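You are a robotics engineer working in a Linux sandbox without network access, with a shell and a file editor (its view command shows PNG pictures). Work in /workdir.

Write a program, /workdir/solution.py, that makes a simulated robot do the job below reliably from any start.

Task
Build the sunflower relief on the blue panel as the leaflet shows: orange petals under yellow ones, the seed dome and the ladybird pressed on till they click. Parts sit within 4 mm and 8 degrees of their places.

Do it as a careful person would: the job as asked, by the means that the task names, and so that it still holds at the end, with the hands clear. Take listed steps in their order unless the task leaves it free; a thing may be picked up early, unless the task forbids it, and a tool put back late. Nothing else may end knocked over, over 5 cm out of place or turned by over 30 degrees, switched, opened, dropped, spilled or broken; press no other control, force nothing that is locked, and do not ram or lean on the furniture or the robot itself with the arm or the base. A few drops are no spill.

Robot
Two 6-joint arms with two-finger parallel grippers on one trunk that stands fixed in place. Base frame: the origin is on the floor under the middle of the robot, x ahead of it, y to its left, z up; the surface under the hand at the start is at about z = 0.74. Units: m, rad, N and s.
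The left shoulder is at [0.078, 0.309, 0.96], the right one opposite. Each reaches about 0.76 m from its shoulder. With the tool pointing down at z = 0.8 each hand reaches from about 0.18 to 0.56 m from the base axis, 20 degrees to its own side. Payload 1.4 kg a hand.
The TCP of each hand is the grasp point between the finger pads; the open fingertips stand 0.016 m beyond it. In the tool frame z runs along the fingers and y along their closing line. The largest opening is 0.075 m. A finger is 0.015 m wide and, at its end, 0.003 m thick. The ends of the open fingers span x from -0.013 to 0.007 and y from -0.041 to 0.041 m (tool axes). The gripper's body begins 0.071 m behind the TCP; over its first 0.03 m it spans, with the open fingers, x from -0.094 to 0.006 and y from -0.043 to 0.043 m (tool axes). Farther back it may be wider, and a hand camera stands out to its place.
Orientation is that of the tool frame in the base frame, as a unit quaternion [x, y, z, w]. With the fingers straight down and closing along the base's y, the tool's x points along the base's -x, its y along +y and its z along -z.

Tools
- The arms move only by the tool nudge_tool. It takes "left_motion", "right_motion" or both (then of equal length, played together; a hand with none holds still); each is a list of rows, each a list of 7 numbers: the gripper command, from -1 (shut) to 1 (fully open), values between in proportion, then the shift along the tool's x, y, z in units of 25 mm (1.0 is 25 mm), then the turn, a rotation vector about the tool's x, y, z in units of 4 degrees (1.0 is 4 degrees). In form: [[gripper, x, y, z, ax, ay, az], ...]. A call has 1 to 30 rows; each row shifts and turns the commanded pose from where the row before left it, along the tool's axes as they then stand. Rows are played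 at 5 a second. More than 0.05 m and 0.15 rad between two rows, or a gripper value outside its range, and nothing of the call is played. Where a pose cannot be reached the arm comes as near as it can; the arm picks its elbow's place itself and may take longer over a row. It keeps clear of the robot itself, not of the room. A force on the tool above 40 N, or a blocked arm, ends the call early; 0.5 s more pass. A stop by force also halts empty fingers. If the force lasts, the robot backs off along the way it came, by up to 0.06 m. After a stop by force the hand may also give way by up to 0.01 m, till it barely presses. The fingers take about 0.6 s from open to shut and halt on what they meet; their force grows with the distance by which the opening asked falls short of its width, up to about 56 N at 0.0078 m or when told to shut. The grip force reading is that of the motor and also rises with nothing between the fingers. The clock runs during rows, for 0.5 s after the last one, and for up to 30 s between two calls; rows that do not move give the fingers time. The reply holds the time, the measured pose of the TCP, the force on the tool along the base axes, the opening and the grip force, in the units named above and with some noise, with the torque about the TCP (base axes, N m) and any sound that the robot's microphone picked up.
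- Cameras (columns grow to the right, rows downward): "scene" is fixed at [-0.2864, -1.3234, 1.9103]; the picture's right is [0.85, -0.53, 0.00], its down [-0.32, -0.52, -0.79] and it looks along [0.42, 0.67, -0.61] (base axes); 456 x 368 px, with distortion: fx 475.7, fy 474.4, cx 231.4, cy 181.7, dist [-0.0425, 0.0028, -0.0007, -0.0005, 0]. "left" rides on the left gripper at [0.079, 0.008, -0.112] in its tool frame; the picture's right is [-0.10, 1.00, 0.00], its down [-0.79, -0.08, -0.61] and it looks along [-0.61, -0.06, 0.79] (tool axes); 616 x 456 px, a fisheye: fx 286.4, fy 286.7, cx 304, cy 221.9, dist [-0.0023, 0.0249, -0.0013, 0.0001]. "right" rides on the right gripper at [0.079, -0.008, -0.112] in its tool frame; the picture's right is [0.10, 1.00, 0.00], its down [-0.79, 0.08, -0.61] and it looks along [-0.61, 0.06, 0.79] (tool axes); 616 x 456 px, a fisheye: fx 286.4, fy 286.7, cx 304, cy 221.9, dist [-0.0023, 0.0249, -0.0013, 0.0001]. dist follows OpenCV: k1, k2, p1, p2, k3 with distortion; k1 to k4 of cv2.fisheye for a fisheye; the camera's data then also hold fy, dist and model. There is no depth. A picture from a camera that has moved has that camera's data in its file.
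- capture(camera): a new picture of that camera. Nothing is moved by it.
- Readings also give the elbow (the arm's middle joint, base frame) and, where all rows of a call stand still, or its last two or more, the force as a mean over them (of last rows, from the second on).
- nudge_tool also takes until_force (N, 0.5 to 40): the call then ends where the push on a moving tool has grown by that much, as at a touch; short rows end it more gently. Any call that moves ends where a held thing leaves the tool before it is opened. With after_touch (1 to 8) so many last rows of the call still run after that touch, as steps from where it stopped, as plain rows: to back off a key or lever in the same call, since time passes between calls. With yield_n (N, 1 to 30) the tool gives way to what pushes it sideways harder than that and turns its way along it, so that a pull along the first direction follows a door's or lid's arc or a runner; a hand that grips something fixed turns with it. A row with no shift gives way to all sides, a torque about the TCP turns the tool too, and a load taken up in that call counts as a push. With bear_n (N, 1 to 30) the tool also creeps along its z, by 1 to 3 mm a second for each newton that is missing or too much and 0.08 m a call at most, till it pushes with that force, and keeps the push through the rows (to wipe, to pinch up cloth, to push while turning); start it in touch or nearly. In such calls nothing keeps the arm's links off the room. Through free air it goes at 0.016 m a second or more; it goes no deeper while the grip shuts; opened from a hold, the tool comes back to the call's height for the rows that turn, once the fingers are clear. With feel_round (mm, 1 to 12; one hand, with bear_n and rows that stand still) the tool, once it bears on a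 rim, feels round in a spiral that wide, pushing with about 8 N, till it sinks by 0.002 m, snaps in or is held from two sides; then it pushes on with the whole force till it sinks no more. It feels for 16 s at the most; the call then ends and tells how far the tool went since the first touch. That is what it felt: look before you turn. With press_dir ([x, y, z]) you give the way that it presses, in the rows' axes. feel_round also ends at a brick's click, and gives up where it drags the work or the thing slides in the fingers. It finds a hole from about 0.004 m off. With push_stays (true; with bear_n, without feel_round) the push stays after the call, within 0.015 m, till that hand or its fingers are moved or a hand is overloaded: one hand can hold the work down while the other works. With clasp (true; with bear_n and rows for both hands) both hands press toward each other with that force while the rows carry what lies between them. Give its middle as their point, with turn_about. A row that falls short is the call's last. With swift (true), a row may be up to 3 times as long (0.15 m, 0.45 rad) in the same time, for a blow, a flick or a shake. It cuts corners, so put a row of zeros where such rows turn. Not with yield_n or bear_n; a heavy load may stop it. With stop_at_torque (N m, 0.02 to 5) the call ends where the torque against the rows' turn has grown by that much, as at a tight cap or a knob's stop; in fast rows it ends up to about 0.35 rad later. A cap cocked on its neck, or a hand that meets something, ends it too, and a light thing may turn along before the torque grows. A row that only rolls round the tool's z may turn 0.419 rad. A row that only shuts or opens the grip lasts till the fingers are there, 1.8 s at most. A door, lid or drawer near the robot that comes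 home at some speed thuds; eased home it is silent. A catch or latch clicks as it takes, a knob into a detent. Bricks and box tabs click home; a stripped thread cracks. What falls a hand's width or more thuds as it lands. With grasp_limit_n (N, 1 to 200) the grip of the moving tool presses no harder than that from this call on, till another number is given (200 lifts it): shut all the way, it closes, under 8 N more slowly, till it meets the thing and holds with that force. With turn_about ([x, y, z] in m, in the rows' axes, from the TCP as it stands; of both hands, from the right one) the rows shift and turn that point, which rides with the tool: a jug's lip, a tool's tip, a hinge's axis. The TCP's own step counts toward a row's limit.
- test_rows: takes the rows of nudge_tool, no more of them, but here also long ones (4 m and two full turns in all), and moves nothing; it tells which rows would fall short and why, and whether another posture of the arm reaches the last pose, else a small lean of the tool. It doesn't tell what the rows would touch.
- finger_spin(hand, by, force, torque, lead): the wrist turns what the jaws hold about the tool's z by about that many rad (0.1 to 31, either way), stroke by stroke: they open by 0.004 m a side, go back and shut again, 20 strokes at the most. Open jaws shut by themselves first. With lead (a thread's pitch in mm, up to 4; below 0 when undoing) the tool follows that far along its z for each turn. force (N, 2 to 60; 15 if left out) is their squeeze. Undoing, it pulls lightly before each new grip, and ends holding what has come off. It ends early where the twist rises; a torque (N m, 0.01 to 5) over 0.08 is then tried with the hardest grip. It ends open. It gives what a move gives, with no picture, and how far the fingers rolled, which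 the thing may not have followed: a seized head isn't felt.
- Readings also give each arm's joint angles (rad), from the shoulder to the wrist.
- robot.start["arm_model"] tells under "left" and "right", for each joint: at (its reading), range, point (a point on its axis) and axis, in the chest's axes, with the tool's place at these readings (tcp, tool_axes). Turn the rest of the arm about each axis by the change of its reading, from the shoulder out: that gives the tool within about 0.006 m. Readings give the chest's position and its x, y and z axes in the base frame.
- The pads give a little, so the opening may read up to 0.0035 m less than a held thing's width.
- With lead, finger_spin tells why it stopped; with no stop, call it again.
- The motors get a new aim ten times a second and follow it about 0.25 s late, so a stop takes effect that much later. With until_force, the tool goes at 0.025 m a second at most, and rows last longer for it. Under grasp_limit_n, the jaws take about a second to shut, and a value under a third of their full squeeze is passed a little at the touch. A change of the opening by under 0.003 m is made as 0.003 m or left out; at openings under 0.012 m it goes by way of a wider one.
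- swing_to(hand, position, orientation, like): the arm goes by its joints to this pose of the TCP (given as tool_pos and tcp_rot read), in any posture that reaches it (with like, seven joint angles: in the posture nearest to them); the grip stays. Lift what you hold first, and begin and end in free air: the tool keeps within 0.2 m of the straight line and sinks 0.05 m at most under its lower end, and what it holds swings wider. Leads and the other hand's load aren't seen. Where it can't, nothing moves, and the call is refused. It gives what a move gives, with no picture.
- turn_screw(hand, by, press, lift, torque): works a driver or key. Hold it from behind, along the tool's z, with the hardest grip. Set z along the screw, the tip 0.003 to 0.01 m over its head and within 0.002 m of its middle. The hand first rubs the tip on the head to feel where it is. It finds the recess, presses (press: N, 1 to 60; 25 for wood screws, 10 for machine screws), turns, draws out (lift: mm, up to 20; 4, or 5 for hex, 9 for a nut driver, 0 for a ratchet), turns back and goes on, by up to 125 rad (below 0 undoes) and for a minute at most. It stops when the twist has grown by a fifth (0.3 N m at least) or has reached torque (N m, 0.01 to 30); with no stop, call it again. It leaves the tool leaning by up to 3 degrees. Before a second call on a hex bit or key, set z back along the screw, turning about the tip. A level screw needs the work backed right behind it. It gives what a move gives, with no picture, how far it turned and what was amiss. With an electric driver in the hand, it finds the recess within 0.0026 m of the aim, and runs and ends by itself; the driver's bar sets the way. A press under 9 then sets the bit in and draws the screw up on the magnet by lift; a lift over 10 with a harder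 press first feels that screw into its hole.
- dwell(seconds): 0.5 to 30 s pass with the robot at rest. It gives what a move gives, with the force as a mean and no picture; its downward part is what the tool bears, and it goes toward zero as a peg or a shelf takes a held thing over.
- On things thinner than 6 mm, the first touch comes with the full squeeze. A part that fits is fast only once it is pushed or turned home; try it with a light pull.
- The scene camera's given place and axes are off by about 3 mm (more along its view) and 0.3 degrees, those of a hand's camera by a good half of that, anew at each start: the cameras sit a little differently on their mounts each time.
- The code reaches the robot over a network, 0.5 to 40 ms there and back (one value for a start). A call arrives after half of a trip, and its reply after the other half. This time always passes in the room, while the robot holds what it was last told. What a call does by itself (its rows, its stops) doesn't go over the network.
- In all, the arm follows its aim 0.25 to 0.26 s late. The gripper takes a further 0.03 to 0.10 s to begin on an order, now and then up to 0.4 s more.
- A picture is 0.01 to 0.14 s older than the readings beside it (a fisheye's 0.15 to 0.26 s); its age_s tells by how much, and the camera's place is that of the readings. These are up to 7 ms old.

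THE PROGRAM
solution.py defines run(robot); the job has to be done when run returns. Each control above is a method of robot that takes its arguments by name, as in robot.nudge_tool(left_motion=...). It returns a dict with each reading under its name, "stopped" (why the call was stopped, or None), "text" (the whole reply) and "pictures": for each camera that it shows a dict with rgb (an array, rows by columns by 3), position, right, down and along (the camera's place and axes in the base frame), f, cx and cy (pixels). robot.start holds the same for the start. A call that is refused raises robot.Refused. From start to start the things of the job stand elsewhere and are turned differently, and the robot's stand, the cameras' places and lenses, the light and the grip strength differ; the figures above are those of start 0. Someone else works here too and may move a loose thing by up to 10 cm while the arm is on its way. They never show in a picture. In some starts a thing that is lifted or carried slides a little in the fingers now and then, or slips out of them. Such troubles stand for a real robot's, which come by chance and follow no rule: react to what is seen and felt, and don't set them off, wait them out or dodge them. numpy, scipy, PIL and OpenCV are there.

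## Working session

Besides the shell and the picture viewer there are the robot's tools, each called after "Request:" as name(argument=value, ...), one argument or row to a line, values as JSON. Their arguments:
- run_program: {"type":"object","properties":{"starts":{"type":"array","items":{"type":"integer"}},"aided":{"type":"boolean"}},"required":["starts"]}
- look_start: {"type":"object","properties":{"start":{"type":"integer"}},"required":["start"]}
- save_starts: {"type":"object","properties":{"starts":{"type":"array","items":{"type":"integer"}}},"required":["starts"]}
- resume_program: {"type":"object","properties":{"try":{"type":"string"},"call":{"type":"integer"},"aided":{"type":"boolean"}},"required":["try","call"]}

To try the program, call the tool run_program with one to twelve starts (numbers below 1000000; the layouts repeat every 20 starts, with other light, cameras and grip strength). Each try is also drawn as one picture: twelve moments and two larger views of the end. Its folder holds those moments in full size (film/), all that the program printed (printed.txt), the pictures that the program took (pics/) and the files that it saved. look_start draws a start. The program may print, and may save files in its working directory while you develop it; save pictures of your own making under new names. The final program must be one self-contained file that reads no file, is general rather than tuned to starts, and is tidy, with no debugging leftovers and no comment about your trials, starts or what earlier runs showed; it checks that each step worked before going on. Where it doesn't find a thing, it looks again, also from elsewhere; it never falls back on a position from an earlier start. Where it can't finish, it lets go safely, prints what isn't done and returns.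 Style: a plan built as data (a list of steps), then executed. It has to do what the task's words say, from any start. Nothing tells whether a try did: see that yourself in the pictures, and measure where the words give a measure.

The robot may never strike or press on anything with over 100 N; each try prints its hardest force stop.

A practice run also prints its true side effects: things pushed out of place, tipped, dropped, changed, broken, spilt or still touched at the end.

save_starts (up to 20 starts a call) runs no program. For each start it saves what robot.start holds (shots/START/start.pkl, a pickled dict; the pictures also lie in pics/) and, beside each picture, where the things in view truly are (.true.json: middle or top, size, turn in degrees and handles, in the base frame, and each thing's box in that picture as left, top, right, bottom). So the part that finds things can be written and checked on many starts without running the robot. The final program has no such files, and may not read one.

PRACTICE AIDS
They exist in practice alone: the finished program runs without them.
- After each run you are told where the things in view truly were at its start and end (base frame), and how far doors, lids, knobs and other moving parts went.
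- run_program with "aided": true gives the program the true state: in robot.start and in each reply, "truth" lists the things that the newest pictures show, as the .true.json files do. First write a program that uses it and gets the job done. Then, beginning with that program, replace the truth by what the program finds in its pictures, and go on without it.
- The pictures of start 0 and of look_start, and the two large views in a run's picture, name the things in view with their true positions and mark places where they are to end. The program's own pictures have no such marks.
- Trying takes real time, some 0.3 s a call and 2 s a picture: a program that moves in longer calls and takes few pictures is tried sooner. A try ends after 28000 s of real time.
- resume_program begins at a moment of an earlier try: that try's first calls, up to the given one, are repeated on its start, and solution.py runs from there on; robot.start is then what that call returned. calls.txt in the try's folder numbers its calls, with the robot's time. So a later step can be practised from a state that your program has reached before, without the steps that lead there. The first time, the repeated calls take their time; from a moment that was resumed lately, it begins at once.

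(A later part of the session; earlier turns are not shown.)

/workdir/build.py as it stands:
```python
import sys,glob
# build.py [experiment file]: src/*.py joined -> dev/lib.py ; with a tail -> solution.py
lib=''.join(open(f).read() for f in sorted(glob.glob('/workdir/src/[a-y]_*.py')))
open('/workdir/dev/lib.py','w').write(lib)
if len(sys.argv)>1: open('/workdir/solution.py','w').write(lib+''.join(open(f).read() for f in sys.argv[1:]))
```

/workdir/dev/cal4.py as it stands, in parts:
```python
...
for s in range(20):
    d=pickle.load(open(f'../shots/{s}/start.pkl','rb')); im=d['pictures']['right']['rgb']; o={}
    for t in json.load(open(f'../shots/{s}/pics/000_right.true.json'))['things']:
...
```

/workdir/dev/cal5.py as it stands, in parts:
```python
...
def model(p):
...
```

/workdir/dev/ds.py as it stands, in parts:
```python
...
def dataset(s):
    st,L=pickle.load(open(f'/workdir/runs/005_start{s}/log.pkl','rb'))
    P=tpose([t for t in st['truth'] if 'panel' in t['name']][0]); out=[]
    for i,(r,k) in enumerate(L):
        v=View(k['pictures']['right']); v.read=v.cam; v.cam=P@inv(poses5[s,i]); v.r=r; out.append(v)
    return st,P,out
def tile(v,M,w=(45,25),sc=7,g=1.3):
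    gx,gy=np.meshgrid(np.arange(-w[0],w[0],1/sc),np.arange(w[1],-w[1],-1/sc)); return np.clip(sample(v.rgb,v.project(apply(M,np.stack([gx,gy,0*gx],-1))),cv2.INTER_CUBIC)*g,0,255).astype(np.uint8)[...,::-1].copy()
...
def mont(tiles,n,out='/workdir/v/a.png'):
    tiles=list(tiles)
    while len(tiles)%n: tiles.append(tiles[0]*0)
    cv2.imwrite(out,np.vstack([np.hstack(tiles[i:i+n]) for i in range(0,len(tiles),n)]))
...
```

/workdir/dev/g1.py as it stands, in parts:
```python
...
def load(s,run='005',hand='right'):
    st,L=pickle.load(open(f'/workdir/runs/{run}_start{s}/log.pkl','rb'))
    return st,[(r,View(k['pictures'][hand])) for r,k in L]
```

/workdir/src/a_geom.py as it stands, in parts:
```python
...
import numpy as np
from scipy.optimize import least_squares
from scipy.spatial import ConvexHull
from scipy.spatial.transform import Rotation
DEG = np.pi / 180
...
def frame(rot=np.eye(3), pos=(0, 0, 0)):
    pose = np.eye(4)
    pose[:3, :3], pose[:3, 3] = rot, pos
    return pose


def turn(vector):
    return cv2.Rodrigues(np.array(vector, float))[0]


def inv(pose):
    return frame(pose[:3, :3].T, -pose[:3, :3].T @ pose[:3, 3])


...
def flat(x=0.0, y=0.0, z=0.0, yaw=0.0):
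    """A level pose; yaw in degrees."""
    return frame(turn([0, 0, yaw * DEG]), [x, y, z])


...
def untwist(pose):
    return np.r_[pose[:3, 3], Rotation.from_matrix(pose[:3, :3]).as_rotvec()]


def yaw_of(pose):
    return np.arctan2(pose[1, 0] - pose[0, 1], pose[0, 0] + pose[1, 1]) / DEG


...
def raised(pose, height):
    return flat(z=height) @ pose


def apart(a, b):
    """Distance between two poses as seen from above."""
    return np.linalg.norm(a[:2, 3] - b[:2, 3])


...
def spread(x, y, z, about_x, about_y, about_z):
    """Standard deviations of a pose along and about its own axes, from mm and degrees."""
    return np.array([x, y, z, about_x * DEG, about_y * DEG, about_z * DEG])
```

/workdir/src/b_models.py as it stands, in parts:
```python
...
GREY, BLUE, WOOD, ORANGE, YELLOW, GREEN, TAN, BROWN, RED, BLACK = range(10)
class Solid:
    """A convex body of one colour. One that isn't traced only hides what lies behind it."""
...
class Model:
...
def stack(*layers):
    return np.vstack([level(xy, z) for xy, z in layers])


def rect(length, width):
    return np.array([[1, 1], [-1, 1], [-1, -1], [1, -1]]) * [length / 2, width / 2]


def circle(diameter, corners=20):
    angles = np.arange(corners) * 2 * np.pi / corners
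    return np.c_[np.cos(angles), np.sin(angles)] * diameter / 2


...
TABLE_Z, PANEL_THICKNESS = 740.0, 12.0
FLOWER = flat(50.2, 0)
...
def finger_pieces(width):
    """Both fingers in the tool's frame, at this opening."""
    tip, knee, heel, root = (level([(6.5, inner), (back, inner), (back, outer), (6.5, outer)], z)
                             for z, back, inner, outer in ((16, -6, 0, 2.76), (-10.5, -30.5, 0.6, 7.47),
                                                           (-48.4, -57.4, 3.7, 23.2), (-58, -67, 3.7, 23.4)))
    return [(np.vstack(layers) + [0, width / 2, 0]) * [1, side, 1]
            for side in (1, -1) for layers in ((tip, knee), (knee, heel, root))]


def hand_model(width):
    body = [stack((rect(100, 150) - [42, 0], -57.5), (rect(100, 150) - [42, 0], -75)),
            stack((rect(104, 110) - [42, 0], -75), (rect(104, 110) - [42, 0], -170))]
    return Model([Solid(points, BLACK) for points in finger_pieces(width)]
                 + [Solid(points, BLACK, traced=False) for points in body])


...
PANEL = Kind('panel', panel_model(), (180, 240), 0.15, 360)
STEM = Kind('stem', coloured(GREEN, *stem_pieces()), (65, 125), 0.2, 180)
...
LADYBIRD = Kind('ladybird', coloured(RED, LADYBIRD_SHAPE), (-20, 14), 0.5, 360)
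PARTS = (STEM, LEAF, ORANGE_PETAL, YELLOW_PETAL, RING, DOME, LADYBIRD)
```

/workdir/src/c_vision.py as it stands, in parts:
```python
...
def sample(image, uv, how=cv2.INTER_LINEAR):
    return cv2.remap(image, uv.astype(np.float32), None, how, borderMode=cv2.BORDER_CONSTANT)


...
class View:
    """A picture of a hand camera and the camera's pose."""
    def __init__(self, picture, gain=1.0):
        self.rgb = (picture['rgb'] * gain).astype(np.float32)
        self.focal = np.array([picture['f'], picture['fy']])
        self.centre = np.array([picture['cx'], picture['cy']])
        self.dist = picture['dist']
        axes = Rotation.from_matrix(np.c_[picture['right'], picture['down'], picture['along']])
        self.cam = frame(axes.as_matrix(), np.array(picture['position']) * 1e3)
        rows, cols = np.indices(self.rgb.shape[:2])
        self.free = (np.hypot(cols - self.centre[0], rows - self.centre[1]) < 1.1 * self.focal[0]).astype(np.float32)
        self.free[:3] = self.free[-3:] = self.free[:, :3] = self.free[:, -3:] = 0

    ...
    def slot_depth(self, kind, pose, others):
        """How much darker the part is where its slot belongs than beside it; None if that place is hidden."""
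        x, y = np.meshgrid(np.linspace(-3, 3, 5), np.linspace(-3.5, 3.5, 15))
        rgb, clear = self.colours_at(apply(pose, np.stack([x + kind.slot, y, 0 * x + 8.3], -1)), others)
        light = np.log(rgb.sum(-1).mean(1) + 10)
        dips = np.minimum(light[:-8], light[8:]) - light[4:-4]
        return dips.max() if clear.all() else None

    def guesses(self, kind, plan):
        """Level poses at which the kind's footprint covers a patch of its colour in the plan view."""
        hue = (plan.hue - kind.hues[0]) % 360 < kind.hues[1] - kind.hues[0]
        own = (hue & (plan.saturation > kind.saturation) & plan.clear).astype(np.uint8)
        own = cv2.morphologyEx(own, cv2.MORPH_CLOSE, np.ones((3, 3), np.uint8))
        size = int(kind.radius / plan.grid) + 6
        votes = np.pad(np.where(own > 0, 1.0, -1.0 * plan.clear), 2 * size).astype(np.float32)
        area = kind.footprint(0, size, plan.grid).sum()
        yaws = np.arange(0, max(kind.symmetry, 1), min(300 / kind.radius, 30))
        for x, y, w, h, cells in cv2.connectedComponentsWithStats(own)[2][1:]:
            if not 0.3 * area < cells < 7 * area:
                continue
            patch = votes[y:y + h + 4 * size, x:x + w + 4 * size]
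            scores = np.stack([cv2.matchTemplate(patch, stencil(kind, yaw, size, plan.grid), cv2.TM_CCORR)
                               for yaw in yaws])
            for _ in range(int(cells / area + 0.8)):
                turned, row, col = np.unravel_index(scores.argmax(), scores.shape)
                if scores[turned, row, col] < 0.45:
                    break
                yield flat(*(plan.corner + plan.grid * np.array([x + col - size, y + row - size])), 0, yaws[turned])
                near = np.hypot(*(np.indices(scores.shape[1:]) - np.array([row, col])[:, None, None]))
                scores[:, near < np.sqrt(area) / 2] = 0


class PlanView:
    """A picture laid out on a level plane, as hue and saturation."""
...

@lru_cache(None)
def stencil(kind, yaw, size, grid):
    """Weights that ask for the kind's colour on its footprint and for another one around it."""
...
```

View /workdir/v/a.png

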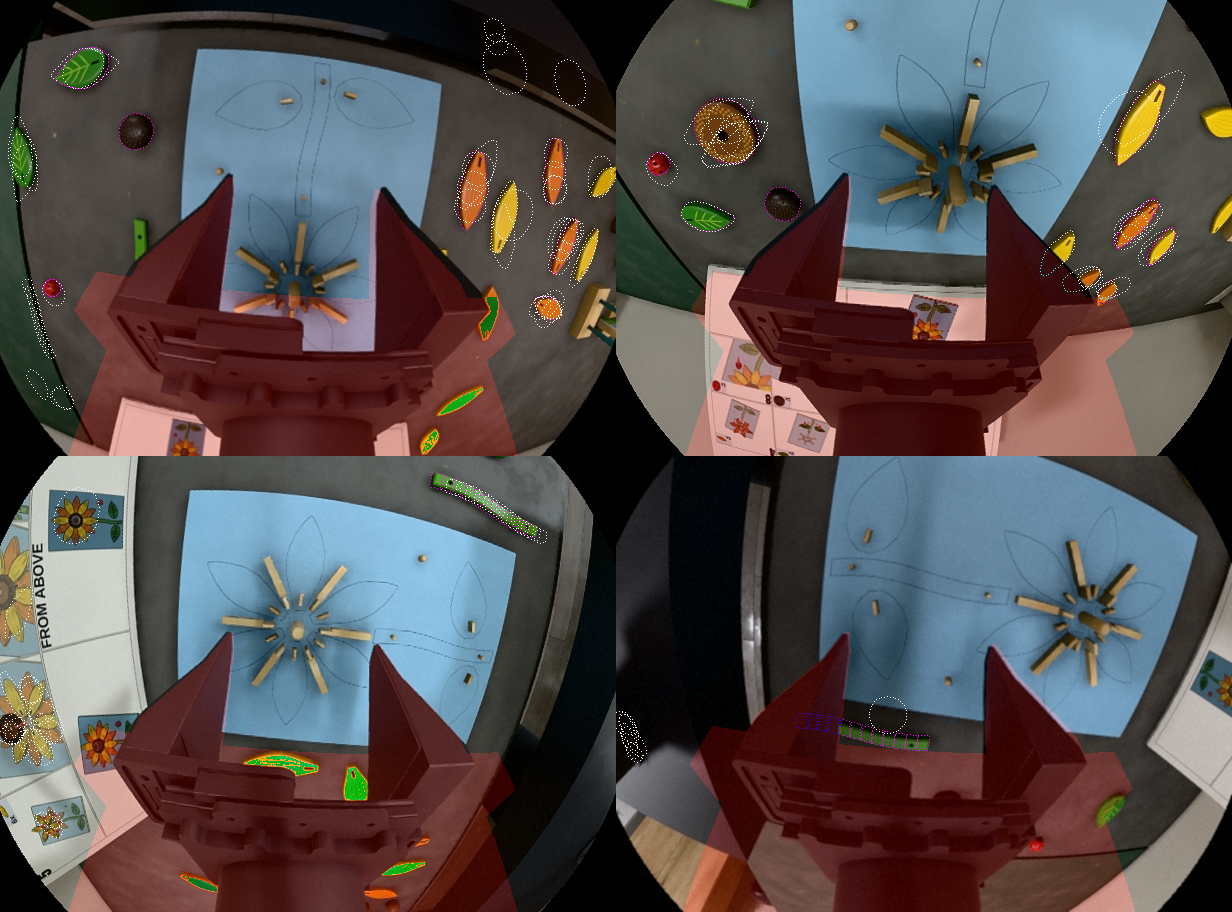

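```bash
cd /workdir/dev; cat > t5.py <<'E'
from ds import *
T=[]
for s in range(20):
    st=pickle.load(open(f'../shots/{s}/start.pkl','rb')); p=st['pictures']['scene']
    gx,gy=np.meshgrid(np.arange(100,950,3.4),np.arange(650,-650,-3.4)); X=np.stack([gx,gy,gx*0+745],-1).reshape(-1,3)/1e3
    R=np.c_[p['right'],p['down'],p['along']]; c=(X-p['position'])@R
    uv=cv2.projectPoints(c,np.zeros(3),np.zeros(3),np.array([[p['f'],0,p['cx']],[0,p['fy'],p['cy']],[0,0,1]]),np.array(p['dist']))[0].reshape(*gx.shape,2)
    im=(255*(sample(p['rgb'],uv,cv2.INTER_CUBIC)/255)**.75).astype(np.uint8)[...,::-1].copy(); cv2.putText(im,str(s),(3,15),0,.5,(0,255,255))
    for y in (300,-300): cv2.circle(im,(int((60-100)/3.4),int((650-y)/3.4)),int(490/3.4),(0,0,255))
    T.append(im)
mont(T,7)
E
python t5.py
```

```text
(no output)
```

View /workdir/v/a.png

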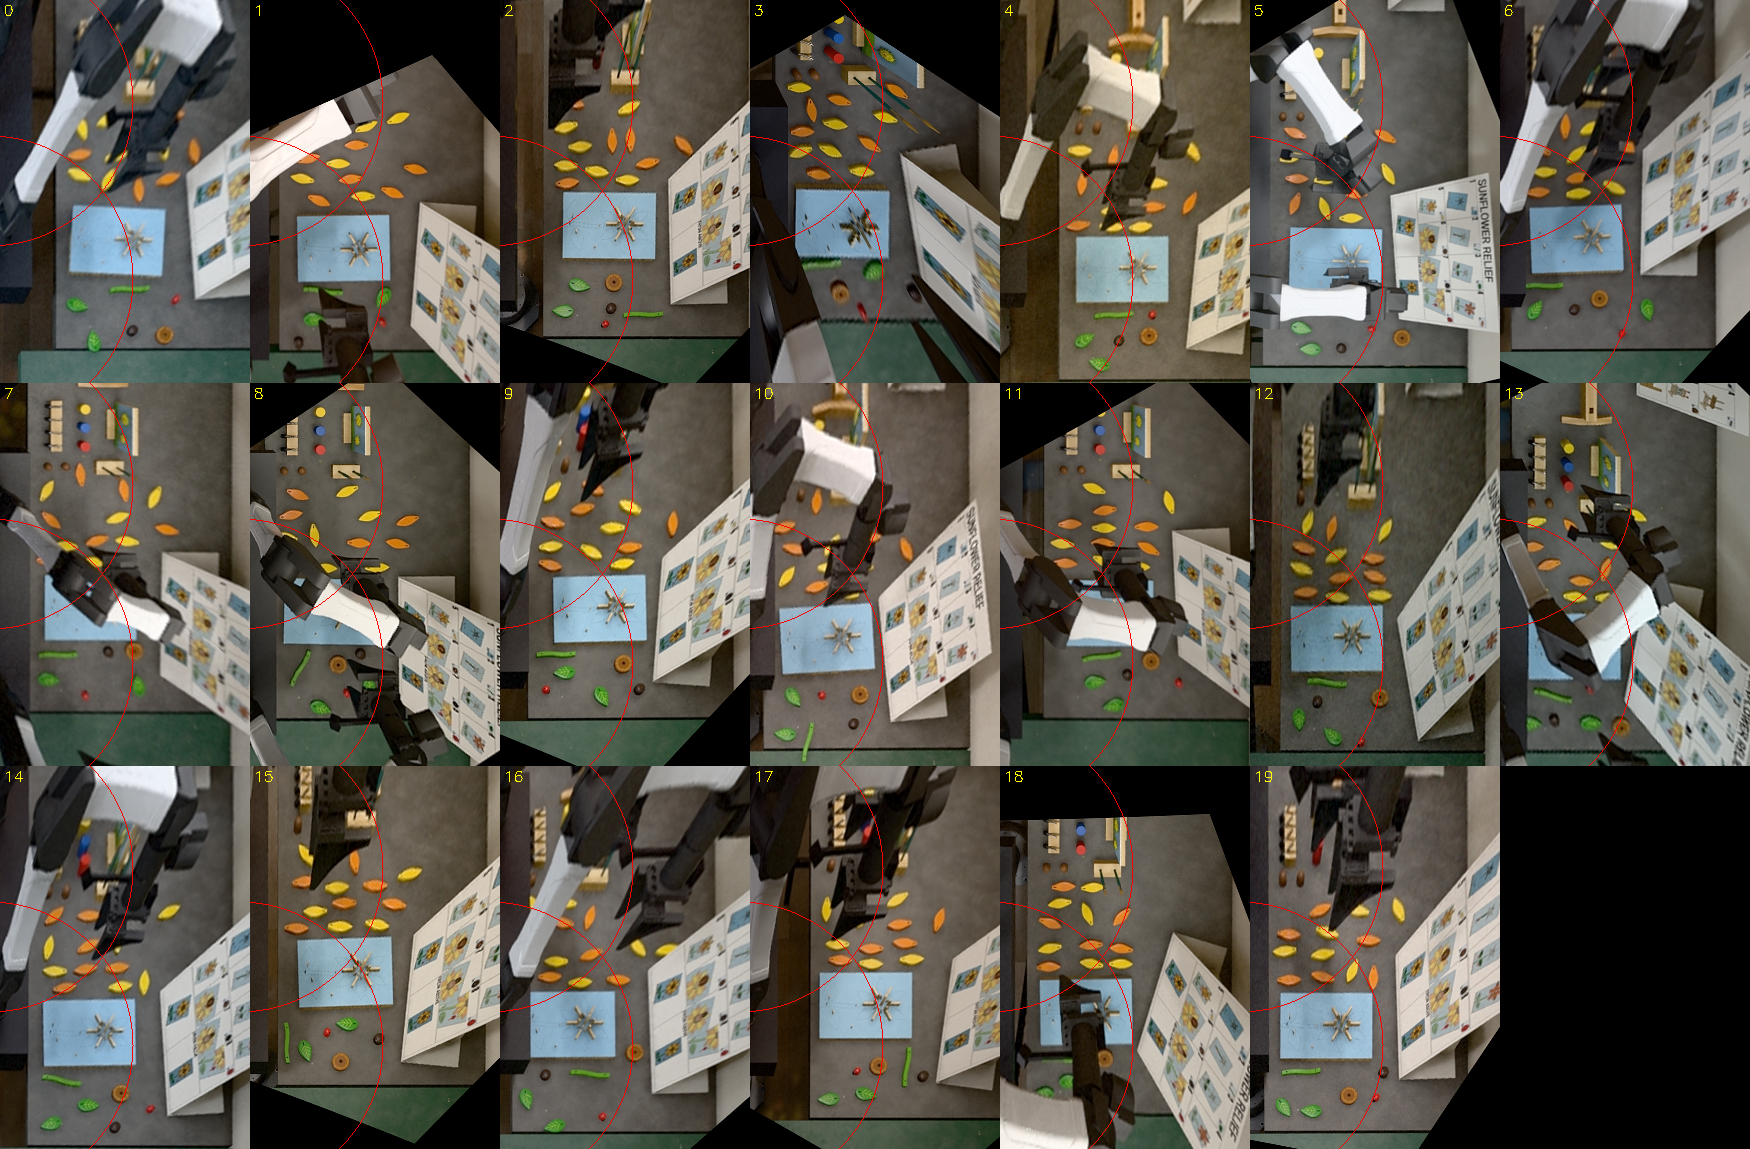

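```bash
cd /workdir/src; python - <<'E'
s=open('b_models.py').read()
s=s.replace("""(-58, -67, 3.7, 23.4)))""","""(-70, -75, 3.7, 23.4)))""")
s=s.replace("""    body = [stack((rect(100, 150) - [42, 0], -57.5), (rect(100, 150) - [42, 0], -75)),
            stack((rect(104, 110) - [42, 0], -75), (rect(104, 110) - [42, 0], -170))]
    return Model([Solid(points, BLACK) for points in finger_pieces(width)]
                 + [Solid(points, BLACK, traced=False) for points in body])
""","""    body = stack((rect(102, 134) - [43, 0], -67), (rect(102, 134) - [43, 0], -170))
    return Model([Solid(points, BLACK) for points in finger_pieces(width)] + [Solid(body, BLACK, traced=False)])
""").replace("def hand_model","@lru_cache(None)\ndef hand_model")
s=s.replace("PARTS = (STEM","SLAB = Model(PANEL.model.solids[:2])\nPARTS = (STEM")
open('b_models.py','w').write(s)
s=open('c_vision.py').read()
s=s.replace("for _ in range(int(cells / area + 0.8)):","for _ in range(max(1, int(cells / area + 0.3))):").replace("scores[turned, row, col] < 0.45","scores[turned, row, col] < 0.25")
s=s.replace("if not 0.3 * area < cells < 7 * area:","if not 0.35 * area < cells < min(7 * area, 3 * area + 2500):")
open('c_vision.py','w').write(s)
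s=open('a_geom.py').read()
s=s.replace("def yaw_of",'''def adjoint(pose):
    """Carries a twist from the pose's own frame into the frame that it is given in."""
    rot = pose[:3, :3]
    return np.block([[rot, np.cross(pose[:3, 3], rot.T).T], [np.zeros((3, 3)), rot]])


def yaw_of''').replace("from scipy.optimize import least_squares\n","")
open('a_geom.py','w').write(s)
E
cat > d_arm.py <<'E'
# ---------------------------------------------------------------- arms

# Joints, the same for both arms: heading, shoulder, elbow, wrist pitch, wrist lean and roll.
UPPER_ARM, FOREARM, FOREARM_KINK = 264.0, np.hypot(245, 60), np.arctan2(60, 245)
SHOULDER_OUT, WRIST_DROP, WRIST_TO_TCP = 20.0, 74.0, np.array([44, 0, 166.3])
LOWEST = np.array([-2.5, -1.53, 0.1, -1.53, -1.53, -2.05])
HIGHEST = np.array([2.5, 2.05, 2.8, 1.53, 1.53, 2.05])
DOWN = np.diag([-1.0, 1.0, -1.0])
FULL_OPENING, FINGERTIP = 75.0, 16.0


def attitude(heading, pitch, lean, roll):
    return turn([0, 0, heading]) @ turn([0, -pitch, 0]) @ turn([lean, 0, 0]) @ DOWN @ turn([0, 0, roll])


class Arm:
    """One arm. Its methods take and give true poses: the readings, put right by its calibration."""

    def __init__(self, robot, side):
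        self.robot, self.side = robot, side
        self.root = np.array([60.0, 300.0 if side == 'left' else -300.0, 960.0])
        self.errors = np.zeros(7)  # of the six joint readings and of the height
        self.take(robot.start)
        self.aim, self.opening = self.read, FULL_OPENING
        self.lens = self.lens_as_read = inv(self.read) @ View(robot.start['pictures'][side]).cam

    def take(self, reply):
        value = lambda name: reply[f'{self.side}_{name}']
        self.read = frame(Rotation.from_quat(value('tcp_rot')).as_matrix(), np.array(value('tool_pos')) * 1e3)
        self.width = value('width') * 1e3
        self.force = np.array(reply.get(f'{self.side}_mean force', value('ft_force')))
        self.reply = reply

    def links(self, joints):
        """The places of the elbow and the wrist, and the tool's pose."""
        heading, shoulder, elbow, wrist, lean, roll = joints
        pitch = np.pi - shoulder - elbow - FOREARM_KINK - wrist
        way = lambda slope: np.array([np.sin(slope) * np.cos(heading), np.sin(slope) * np.sin(heading), np.cos(slope)])
        middle = self.root + SHOULDER_OUT * way(np.pi / 2) + UPPER_ARM * way(shoulder)
        end = middle + FOREARM * way(shoulder + elbow)
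        rot = attitude(heading, pitch, lean, roll)
        return middle, end, frame(rot, end + WRIST_DROP * way(np.pi - pitch) + rot @ WRIST_TO_TCP)

    def joints(self, pose):
        """The joints that give this pose; the elbow's angle is negative where the arm is too short."""
        wrist = pose[:3, 3] - pose[:3, :3] @ WRIST_TO_TCP - self.root
        heading = np.arctan2(wrist[1], wrist[0])
        along = turn([0, 0, -heading]) @ pose[:3, 2]
        lean, pitch = np.arcsin(along[1]), np.arctan2(along[0], -along[2])
        out = np.hypot(*wrist[:2]) - WRIST_DROP * np.sin(pitch) - SHOULDER_OUT
        up = wrist[2] + WRIST_DROP * np.cos(pitch)
        cosine = (out ** 2 + up ** 2 - UPPER_ARM ** 2 - FOREARM ** 2) / (2 * UPPER_ARM * FOREARM)
        elbow = np.arccos(max(cosine, -1)) if cosine < 1 else 1 - cosine
        shoulder = np.arctan2(out, up) - np.arctan2(FOREARM * np.sin(elbow), UPPER_ARM + FOREARM * np.cos(elbow))
        x = attitude(heading, pitch, lean, 0).T @ pose[:3, 0]
        return np.array([heading, shoulder, elbow, np.pi - pitch - shoulder - elbow - FOREARM_KINK, lean,
                         np.arctan2(x[1], x[0])])

    def truly(self, read, errors=None):
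        errors = self.errors if errors is None else errors
        return raised(self.links(self.joints(read) + errors[:6])[2], errors[6])

    def readings(self, pose):
        """What the joints read when the tool truly has this pose."""
        return self.joints(raised(pose, -self.errors[6])) - self.errors[:6]

    def room(self, pose):
        """How far (rad) the joints stay from their limits at this pose."""
        joints = self.readings(pose)
        return min((joints - LOWEST).min(), (HIGHEST - joints).min())

    @property
    def pose(self):
        return self.truly(self.read)

    def posture(self, heading, radius, height, pitch=0.0, lean=0.0, roll=0.0):
        """The tool's pose from its place around the arm's root and its attitude in degrees."""
        place = [*(self.root[:2] + radius * np.array([np.cos(heading * DEG), np.sin(heading * DEG)])), height]
        return frame(attitude(*np.radians([heading, pitch, lean, roll])), place)

    def row(self, aim):
        step, self.aim = untwist(inv(self.aim) @ aim), aim
        return [2 * self.opening / FULL_OPENING - 1, *(step[:3] / 25).tolist(), *(step[3:] / DEG / 4).tolist()]

    def rows(self, joints, stride):
        """Rows along a joint move, which is bent to change its height evenly."""
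        start, end = self.aim, self.links(joints)[2]
        first = self.joints(start)
        length = np.linalg.norm(end[:3, 3] - start[:3, 3])
        count = int(max(1.2 * length / stride, np.linalg.norm(joints - first) / 0.1) + 1)
        rows = []
        for share in np.arange(1, count + 1) / count:
            aim = self.links(first + share * (joints - first))[2]
            aim[2, 3] = start[2, 3] + share * (end[2, 3] - start[2, 3])
            if length < 150:
                aim[:3, 3] = start[:3, 3] + share * (end[:3, 3] - start[:3, 3])
            rows.append(self.row(aim))
        return rows

    def play(self, rows, rest=2, **options):
        """Plays the rows and lets the arm come to rest. False if something stopped it."""
        rows = rows + [self.row(self.aim)] * rest
        for first in range(0, len(rows), 30):
            self.take(self.robot.nudge_tool(**{f'{self.side}_motion': rows[first:first + 30]}, **options))
            if self.reply['stopped']:
                self.aim = self.read
                return False
        return True

    def move(self, *poses, stride=30.0, **options):
        """Through these poses, at so many mm a row."""
        return self.play([row for pose in poses for row in self.rows(self.readings(pose), stride)], **options)

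    def set_opening(self, opening, **options):
        self.opening = float(np.clip(opening, 0, FULL_OPENING))
        return self.play([], rest=3, **options)

    def look(self):
        view = View(self.robot.capture(camera=self.side)['pictures'][self.side])
        view.arm, view.read, view.width = self, view.cam @ inv(self.lens_as_read), round(self.width * 4) / 4
        return self.register(view)

    def register(self, view):
        """Gives a view the camera's pose and the hand as the calibration now has them."""
        view.tool = self.truly(view.read)
        view.cam, view.hand = view.tool @ self.lens, (hand_model(view.width), view.tool)
        return view


E
cat > e_world.py <<'E'
# ---------------------------------------------------------------- what lies where

class Thing:
    def __init__(self, kind, pose):
        self.kind, self.pose = kind, pose

    @property
    def body(self):
        return self.kind.model, self.pose


def levelled(pose, height):
    return flat(pose[0, 3], pose[1, 3], height, yaw_of(pose))


class Bench:
    """The panel and the parts as last seen, and the calibration of the arms that comes from seeing them."""

    def __init__(self, arms):
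        self.arms, self.panel, self.loose, self.built = arms, None, [], []
        self.sightings = []

    def scene(self, view, but=None):
        things = [self.panel, *self.built, *self.loose]
        return [view.hand] + [thing.body for thing in things if thing is not None and thing is not but]

    def search_panel(self, view):
        """Looks for the panel anywhere in the view."""
        best = None
        for guess in view.guesses(PANEL, PlanView(view, [view.hand], TABLE_Z + PANEL_THICKNESS, 4.0)):
            guess = raised(guess, TABLE_Z + PANEL_THICKNESS)
            rough = view.fit(SLAB, guess, [view.hand], spread(30, 30, 20, 5, 5, 8), (30, 20, 12, 7, 4)).pose
            for way in (rough, rough @ flat(yaw=180)):
                fit = self.track_panel(view, way)
                if fit and (best is None or fit.count > best.count):
                    best = fit
        return best

    def track_panel(self, view, guess, reaches=(7, 4, 2, 2)):
        moved = guess @ inv(self.panel.pose) if self.panel else np.eye(4)
        others = self.scene(view, self.panel)
        others = [(model, moved @ pose if any(model is part.kind.model and pose is part.pose for part in self.built)
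                   else pose) for model, pose in others]
        fit = view.fit(PANEL.model, guess, others, spread(5, 5, 4, 1, 1, 1), reaches)
        return fit if fit.support > 0.6 and fit.count > 100 else None

    def check_part(self, view, kind, guess, others):
        """The fit of such a part near the guess, the right way round, if the picture bears it out."""
        fits = []
        for way in (guess, guess @ flat(yaw=180)) if kind.slot else (guess,):
            fit = view.fit(kind.model, way, others, spread(6, 6, 2, 0.7, 0.7, 15), (7, 4, 2, 2))
            slot = view.slot_depth(kind, fit.pose, others) if kind.slot else 1
            if fit.support > 0.68 and fit.count > 15 and slot is not None and slot > 0.2:
                fits.append((fit.count + 50 * slot, fit))
        return max(fits, key=lambda pair: pair[0])[1] if fits else None

    def search_parts(self, view, kinds):
        """Every loose part of these kinds that the view shows clearly."""
        others = [view.hand] + [thing.body for thing in (self.panel, *self.built)]
        plan = PlanView(view, others, TABLE_Z + 5, 2.0)
        fits = [(kind, self.check_part(view, kind, raised(guess, TABLE_Z), others))
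                for kind in kinds for guess in view.guesses(kind, plan)]
        return [(kind, fit) for kind, fit in fits if fit]

    def note(self, view, thing, fit):
        self.sightings.append((view, thing, inv(view.cam) @ fit.pose, fit.info))

    def calibrate(self):
        """Solves for the arms' errors and the things' places so that all sightings agree."""
        things = list(dict.fromkeys(thing for _, thing, _, _ in self.sightings))
        prior = np.r_[np.tile([0.015] * 3 + [0.04] * 3 + [3.0], 2) ** -2.0, np.full(3 * len(things), 1e-6)]
        for _ in range(4):
            normal = np.diag(prior)
            pull = -prior * np.r_[self.arms[0].errors, self.arms[1].errors, np.zeros(3 * len(things))]
            for view, thing, seen, info in self.sightings:
                arm = view.arm
                arm.register(view)
                lever = adjoint(inv(thing.pose) @ view.tool)
                slope = np.zeros((6, len(prior)))
                for k, nudge in enumerate(np.eye(7) * 1e-4):
                    moved = inv(view.tool) @ arm.truly(view.read, arm.errors + nudge)
                    slope[:, 7 * self.arms.index(arm) + k] = -lever @ untwist(moved) / 1e-4
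                slope[[0, 1, 5], 14 + 3 * things.index(thing) + np.arange(3)] = 1
                play = lever * spread(0.8, 0.8, 0.8, 0.2, 0.2, 0.2)
                weight = np.linalg.inv(np.linalg.inv(info + 1e-3 * np.eye(6)) + play @ play.T)
                miss = untwist(inv(thing.pose) @ view.cam @ seen)
                weight /= 1 + miss @ weight @ miss / 20
                normal += slope.T @ weight @ slope
                pull += slope.T @ weight @ miss
            step = np.linalg.solve(normal, pull)
            for arm, change in zip(self.arms, step[:14].reshape(2, 7)):
                arm.errors = arm.errors + change
            for thing, (x, y, yaw) in zip(things, step[14:].reshape(-1, 3)):
                thing.pose = thing.pose @ flat(x, y, 0, yaw / DEG)

    def calibrate_lens(self, arm, views):
        """Finds the camera's place on the hand from the fingers' outlines."""
        for reaches in ((12, 8, 5, 3), (3, 2)):
            info, pull = np.eye(3) / 25, np.zeros(3)
            for view in map(arm.register, views):
                fit = view.fit(*view.hand, self.scene(view)[1:], spread(4, 4, 4, 0.05, 0.05, 0.05), reaches)
                if fit.support > 0.5:
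                    info += fit.info[:3, :3]
                    pull += fit.info[:3, :3] @ (inv(view.tool) @ fit.pose)[:3, 3]
            arm.lens = frame(pos=-np.linalg.solve(info, pull)) @ arm.lens

    def study(self, views):
        """Finds the panel and the parts in the first views and calibrates the arms on them."""
        for arm in self.arms:
            self.calibrate_lens(arm, [view for view in views if view.arm is arm])
        waiting = views
        for _ in range(2):
            missed = []
            for view in waiting:
                view.arm.register(view)
                fit = (self.panel and self.track_panel(view, self.panel.pose, (12, 7, 4, 2, 2))) or self.search_panel(view)
                if fit:
                    self.panel = self.panel or Thing(PANEL, levelled(fit.pose, TABLE_Z + PANEL_THICKNESS))
                    self.note(view, self.panel, fit)
                    self.calibrate()
                else:
                    missed.append(view)
            waiting = missed
        if not self.panel:
            return
        for arm in self.arms:
            self.calibrate_lens(arm, [view for view in views if view.arm is arm])
        self.calibrate()
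        for view in views:
            for kind, fit in self.search_parts(view.arm.register(view), PARTS):
                self.note(view, self.update(kind, fit), fit)
        self.calibrate()

    def update(self, kind, fit):
        """Enters a part that was seen, in place of what was known to lie there."""
        for thing in self.loose:
            if thing.kind is kind and apart(thing.pose, fit.pose) < 15:
                return thing
        self.loose.append(Thing(kind, levelled(fit.pose, TABLE_Z)))
        return self.loose[-1]


SURVEY = {
    'right': ((-40, 260, 900, 0, 8, 20), (-35, 400, 900, 10, -8, -30), (0, 390, 900, 15, 0, 30),
              (5, 260, 880, -5, -8, -20), (45, 280, 900, 0, 8, 40), (35, 400, 900, 10, 8, -25)),
    'left': ((-10, 400, 980, 15, 0, 15), (-35, 400, 970, 15, -8, -20), (-60, 390, 950, 10, 8, -20),
             (-60, 270, 950, 0, -8, 30), (-30, 260, 960, 5, 8, 0), (0, 260, 980, 5, 0, -25)),
}
PARKED = {'right': (-35, 270, 900), 'left': (5, 260, 980, 5)}


E
mkdir -p ../exp; cat > ../exp/e1.py <<'E'
import pickle,time
class Rec:
    def __init__(s,robot): s.r=robot; s.start=robot.start; s.log=[]; s.Refused=robot.Refused
    def __getattr__(s,n):
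        def f(**k):
            r=getattr(s.r,n)(**k); s.log.append((n,k,r)); return r
        return f
    def save(s): pickle.dump((s.start,s.log),open('log.pkl','wb'))
def run(robot):
    np.set_printoptions(precision=2,suppress=True,linewidth=170)
    robot=Rec(robot)
    R,L=arms=[Arm(robot,s) for s in ('right','left')]; B=Bench(arms); views=[]
    for arm in arms:
        for p in SURVEY[arm.side]:
            arm.move(arm.posture(*p)); views.append(arm.look())
        arm.move(arm.posture(*PARKED[arm.side]))
    robot.save(); t=time.time()
    B.study(views); print('study',time.time()-t,len(B.loose),[np.r_[a.errors[:6]/DEG,a.errors[6]] for a in arms])
    rng=np.random.default_rng(0)
    M=B.panel.pose@FLOWER@flat(-40,0,60); M[:3,:3]=attitude(0,.1,0,.3)
    R.move(raised(M,60),M); R.look(); q0=R.joints(R.aim); q=q0.copy()
    for i in range(45):
        q=q0+.6*(q-q0)+rng.normal(size=6)*[.005,.007,.007,.008,.008,.015]*(rng.random(6)<.7)
        R.play(R.rows(q,30)); robot.log.append(('aim',q,R.read)); R.look()
    robot.save()
E
cd ..; python build.py exp/e1.py; cd dev; python - <<'E'
from lib import *
import pickle
st=pickle.load(open('../shots/3/start.pkl','rb'))
class R: start=st
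for s in ('right','left'):
    a=Arm(R,s); print(a.joints(a.read).round(3),st[s+'_joint angles'],abs(a.links(a.joints(a.read))[2]-a.read).max(),st['pictures'][s]['position'].tolist(),st['pictures'][s]['right'].tolist(),[round(a.room(a.posture(*p)),2) for p in SURVEY[s]+(PARKED[s],)])
E
```

```text
[-0.461  0.096  1.593  1.212 -0.013 -0.461] [-0.463, 0.096, 0.0, 1.834, 1.213, 1.585, -0.461] 1.1368683772161603e-13 [0.2017, -0.4405, 1.0666] [-0.0967, 0.9952, -0.0105] [np.float64(0.52), np.float64(0.55), np.float64(0.71), np.float64(0.51), np.float64(0.51), np.float64(0.55), np.float64(0.51)]
[-0.286  0.245  1.411  1.267 -0.004 -0.288] [0.284, 0.246, 0.0, 1.649, 1.269, 1.566, 0.286] 5.684341886080802e-14 [0.2572, 0.2143, 1.0698] [0.0955, 0.9955, -0.0007] [np.float64(0.37), np.float64(0.41), np.float64(0.38), np.float64(0.32), np.float64(0.36), np.float64(0.29), np.float64(0.29)]
```

Request:
run_program(
  starts=[4,7,12,3],
  aided=true,
)

```text
start 4: the program ran to its end; ended at 112 s after 118 calls; force stops 0; side effects: none; picture: runs/008_start4/film.png
truly, at the start (base frame, m): blue relief panel middle [0.505, -0.275, 0.763], turned -90.0 degrees; orange petal middle [0.735, -0.05, 0.744], turned -121.0 degrees; orange petal middle [0.477, 0.107, 0.744], turned -101.0 degrees; orange petal middle [0.371, 0.021, 0.744], turned -98.0 degrees; orange petal middle [0.356, -0.122, 0.744], turned -172.0 degrees; orange petal middle [0.611, -0.06, 0.745], turned -180.0 degrees; orange petal middle [0.586, 0.114, 0.744], turned 57.0 degrees; yellow petal middle [0.475, -0.073, 0.745], turned -178.0 degrees; yellow petal middle [0.364, 0.133, 0.744], turned -2.0 degrees; yellow petal middle [0.471, -0.125, 0.745], turned -5.0 degrees; yellow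 petal middle [0.619, 0.021, 0.744], turned 177.0 degrees; yellow petal middle [0.57, -0.127, 0.745], turned 6.0 degrees; yellow petal middle [0.744, 0.132, 0.744], turned 125.0 degrees; green leaf middle [0.381, -0.509, 0.744], turned 27.0 degrees; green leaf middle [0.429, -0.591, 0.744], turned 163.0 degrees; flower stem middle [0.478, -0.425, 0.744], turned -85.0 degrees
truly, at the end (base frame, m): blue relief panel middle [0.505, -0.275, 0.763], turned -90.0 degrees; orange petal middle [0.735, -0.05, 0.744], turned -121.0 degrees; orange petal middle [0.477, 0.107, 0.744], turned -101.0 degrees; orange petal middle [0.371, 0.021, 0.744], turned -98.0 degrees; orange petal middle [0.356, -0.122, 0.744], turned -172.0 degrees; orange petal middle [0.611, -0.06, 0.745], turned -180.0 degrees; orange petal middle [0.586, 0.114, 0.744], turned 57.0 degrees; yellow petal middle [0.475, -0.073, 0.745], turned -178.0 degrees; yellow petal middle [0.364, 0.133, 0.744], turned -2.0 degrees; yellow petal middle [0.471, -0.125, 0.745], turned -5.0 degrees; yellow petal middle [0.619, 0.021, 0.744], turned 177.0 degrees; yellow petal middle [0.57, -0.127, 0.745], turned 6.0 degrees; yellow petal middle [0.744, 0.132, 0.744], turned 125.0 degrees; green leaf middle [0.381, -0.509, 0.744], turned 27.0 degrees; green leaf middle [0.429, -0.591, 0.744], turned 163.0 degrees; flower stem middle [0.478, -0.425, 0.744], turned -85.0 degrees
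study 24.22030520439148 18 [array([ 1.48, -1.08, -0.39, -2.11, -0.75,  4.14, -1.37]), array([ 1.25, -0.48,  0.33,  0.84,  1.9 , -1.66,  1.52])]

start 7: the program ran to its end; ended at 108 s after 118 calls; force stops 0; side effects: none; picture: runs/008_start7/film.png
truly, at the start (base frame, m): blue relief panel middle [0.405, -0.125, 0.763], turned -90.0 degrees; orange petal middle [0.263, 0.033, 0.745], turned -2.0 degrees; orange petal middle [0.429, 0.101, 0.744], turned -163.0 degrees; orange petal middle [0.372, 0.328, 0.744], turned 96.0 degrees; orange petal middle [0.273, 0.171, 0.744], turned -41.0 degrees; orange petal middle [0.666, 0.139, 0.744], turned 167.0 degrees; orange petal middle [0.52, 0.276, 0.744], turned 100.0 degrees; yellow petal middle [0.322, 0.083, 0.745], turned 176.0 degrees; yellow petal middle [0.258, 0.273, 0.744], turned 59.0 degrees; yellow petal middle [0.416, 0.028, 0.745], turned -9.0 degrees; yellow petal middle [0.5, 0.18, 0.744], turned 20.0 degrees; yellow petal middle [0.53, 0.1, 0.744], turned 173.0 degrees; yellow petal middle [0.625, 0.25, 0.744], turned -115.0 degrees; green leaf middle [0.266, -0.376, 0.744], turned -5.0 degrees; green leaf middle [0.572, -0.394, 0.744], turned 101.0 degrees; flower stem middle [0.296, -0.29, 0.744], turned -87.0 degrees
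truly, at the end (base frame, m): blue relief panel middle [0.34, -0.106, 0.763], turned -90.0 degrees; orange petal middle [0.263, 0.033, 0.745], turned -2.0 degrees; orange petal middle [0.429, 0.101, 0.744], turned -163.0 degrees; orange petal middle [0.372, 0.328, 0.744], turned 96.0 degrees; orange petal middle [0.273, 0.171, 0.744], turned -41.0 degrees; orange petal middle [0.666, 0.139, 0.744], turned 167.0 degrees; orange petal middle [0.52, 0.276, 0.744], turned 100.0 degrees; yellow petal middle [0.322, 0.083, 0.745], turned 176.0 degrees; yellow petal middle [0.258, 0.273, 0.744], turned 59.0 degrees; yellow petal middle [0.416, 0.028, 0.745], turned -9.0 degrees; yellow petal middle [0.5, 0.18, 0.744], turned 20.0 degrees; yellow petal middle [0.53, 0.1, 0.744], turned 173.0 degrees; yellow petal middle [0.625, 0.25, 0.744], turned -115.0 degrees; green leaf middle [0.266, -0.376, 0.744], turned -5.0 degrees; green leaf middle [0.572, -0.394, 0.744], turned 101.0 degrees; flower stem middle [0.296, -0.29, 0.744], turned -87.0 degrees
study 24.073028802871704 18 [array([-0.46, -0.8 , -0.73,  4.4 , -0.31,  1.48, -6.27]), array([-1.  ,  0.3 , -0.59,  3.34,  1.63, -0.62,  1.02])]

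start 12: the program ran to its end; ended at 110 s after 118 calls; force stops 0; side effects: none; picture: runs/008_start12/film.png
truly, at the start (base frame, m): blue relief panel middle [0.385, -0.224, 0.763], turned -89.0 degrees; orange petal middle [0.281, -0.06, 0.745], turned 4.0 degrees; orange petal middle [0.398, -0.011, 0.745], turned -172.0 degrees; orange petal middle [0.367, 0.158, 0.744], turned 75.0 degrees; orange petal middle [0.273, 0.091, 0.745], turned -15.0 degrees; orange petal middle [0.513, -0.006, 0.744], turned 162.0 degrees; orange petal middle [0.508, 0.055, 0.745], turned -3.0 degrees; yellow petal middle [0.264, 0.021, 0.745], turned 160.0 degrees; yellow petal middle [0.285, 0.175, 0.744], turned -110.0 degrees; yellow petal middle [0.386, -0.077, 0.745], turned -5.0 degrees; yellow petal middle [0.381, 0.064, 0.744], turned -153.0 degrees; yellow petal middle [0.532, -0.07, 0.745], turned -5.0 degrees; yellow petal middle [0.549, 0.151, 0.744], turned 60.0 degrees; green leaf middle [0.371, -0.547, 0.744], turned 139.0 degrees; green leaf middle [0.258, -0.493, 0.744], turned -86.0 degrees; flower stem middle [0.353, -0.366, 0.744], turned -94.0 degrees
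truly, at the end (base frame, m): blue relief panel middle [0.385, -0.224, 0.763], turned -89.0 degrees; orange petal middle [0.281, -0.06, 0.745], turned 4.0 degrees; orange petal middle [0.398, -0.011, 0.745], turned -172.0 degrees; orange petal middle [0.367, 0.158, 0.744], turned 75.0 degrees; orange petal middle [0.273, 0.091, 0.745], turned -15.0 degrees; orange petal middle [0.513, -0.006, 0.744], turned 162.0 degrees; orange petal middle [0.508, 0.055, 0.745], turned -3.0 degrees; yellow petal middle [0.264, 0.021, 0.745], turned 160.0 degrees; yellow petal middle [0.285, 0.175, 0.744], turned -110.0 degrees; yellow petal middle [0.386, -0.077, 0.745], turned -5.0 degrees; yellow petal middle [0.381, 0.064, 0.744], turned -153.0 degrees; yellow petal middle [0.532, -0.07, 0.745], turned -5.0 degrees; yellow petal middle [0.549, 0.151, 0.744], turned 60.0 degrees; green leaf middle [0.371, -0.547, 0.744], turned 139.0 degrees; green leaf middle [0.258, -0.493, 0.744], turned -86.0 degrees; flower stem middle [0.353, -0.366, 0.744], turned -94.0 degrees
study 24.48285698890686 16 [array([ 0.22, -0.91, -0.25,  0.48,  0.27,  1.74, -2.98]), array([-1.  ,  0.14,  0.03,  0.94,  3.94, -1.81,  0.54])]

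start 3: the program ran to its end; ended at 107 s after 118 calls; force stops 0; side effects: none; picture: runs/008_start3/film.png
truly, at the start (base frame, m): blue relief panel middle [0.411, -0.087, 0.763], turned -91.0 degrees; orange petal middle [0.337, 0.066, 0.744], turned -8.0 degrees; orange petal middle [0.314, 0.281, 0.744], turned -79.0 degrees; orange petal middle [0.407, 0.315, 0.745], turned 167.0 degrees; orange petal middle [0.283, 0.209, 0.745], turned 2.0 degrees; orange petal middle [0.601, 0.347, 0.744], turned 147.0 degrees; orange petal middle [0.509, 0.167, 0.744], turned 149.0 degrees; yellow petal middle [0.276, 0.142, 0.745], turned -160.0 degrees; yellow petal middle [0.272, 0.357, 0.744], turned -1.0 degrees; yellow petal middle [0.377, 0.145, 0.744], turned -22.0 degrees; yellow petal middle [0.394, 0.234, 0.745], turned -8.0 degrees; yellow petal middle [0.483, 0.077, 0.744], turned -3.0 degrees; yellow petal middle [0.562, 0.257, 0.745], turned 164.0 degrees; green leaf middle [0.294, -0.353, 0.744], turned 56.0 degrees; green leaf middle [0.523, -0.261, 0.744], turned -150.0 degrees; flower stem middle [0.346, -0.234, 0.744], turned 98.0 degrees
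truly, at the end (base frame, m): blue relief panel middle [0.411, -0.087, 0.763], turned -91.0 degrees; orange petal middle [0.337, 0.066, 0.744], turned -8.0 degrees; orange petal middle [0.314, 0.281, 0.744], turned -79.0 degrees; orange petal middle [0.407, 0.315, 0.745], turned 167.0 degrees; orange petal middle [0.283, 0.209, 0.745], turned 2.0 degrees; orange petal middle [0.601, 0.347, 0.744], turned 147.0 degrees; orange petal middle [0.509, 0.167, 0.744], turned 149.0 degrees; yellow petal middle [0.276, 0.142, 0.745], turned -160.0 degrees; yellow petal middle [0.272, 0.357, 0.744], turned -1.0 degrees; yellow petal middle [0.377, 0.145, 0.744], turned -22.0 degrees; yellow petal middle [0.394, 0.234, 0.745], turned -8.0 degrees; yellow petal middle [0.483, 0.077, 0.744], turned -3.0 degrees; yellow petal middle [0.562, 0.257, 0.745], turned 164.0 degrees; green leaf middle [0.294, -0.353, 0.744], turned 56.0 degrees; green leaf middle [0.523, -0.261, 0.744], turned -150.0 degrees; flower stem middle [0.346, -0.234, 0.744], turned 98.0 degrees
study 19.507731437683105 21 [array([-2.23, -0.87,  0.05,  3.14, -0.37,  2.45, -3.21]), array([-2.4 , -0.08, -0.81, -1.87,  0.15,  2.2 ,  0.43])]
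```

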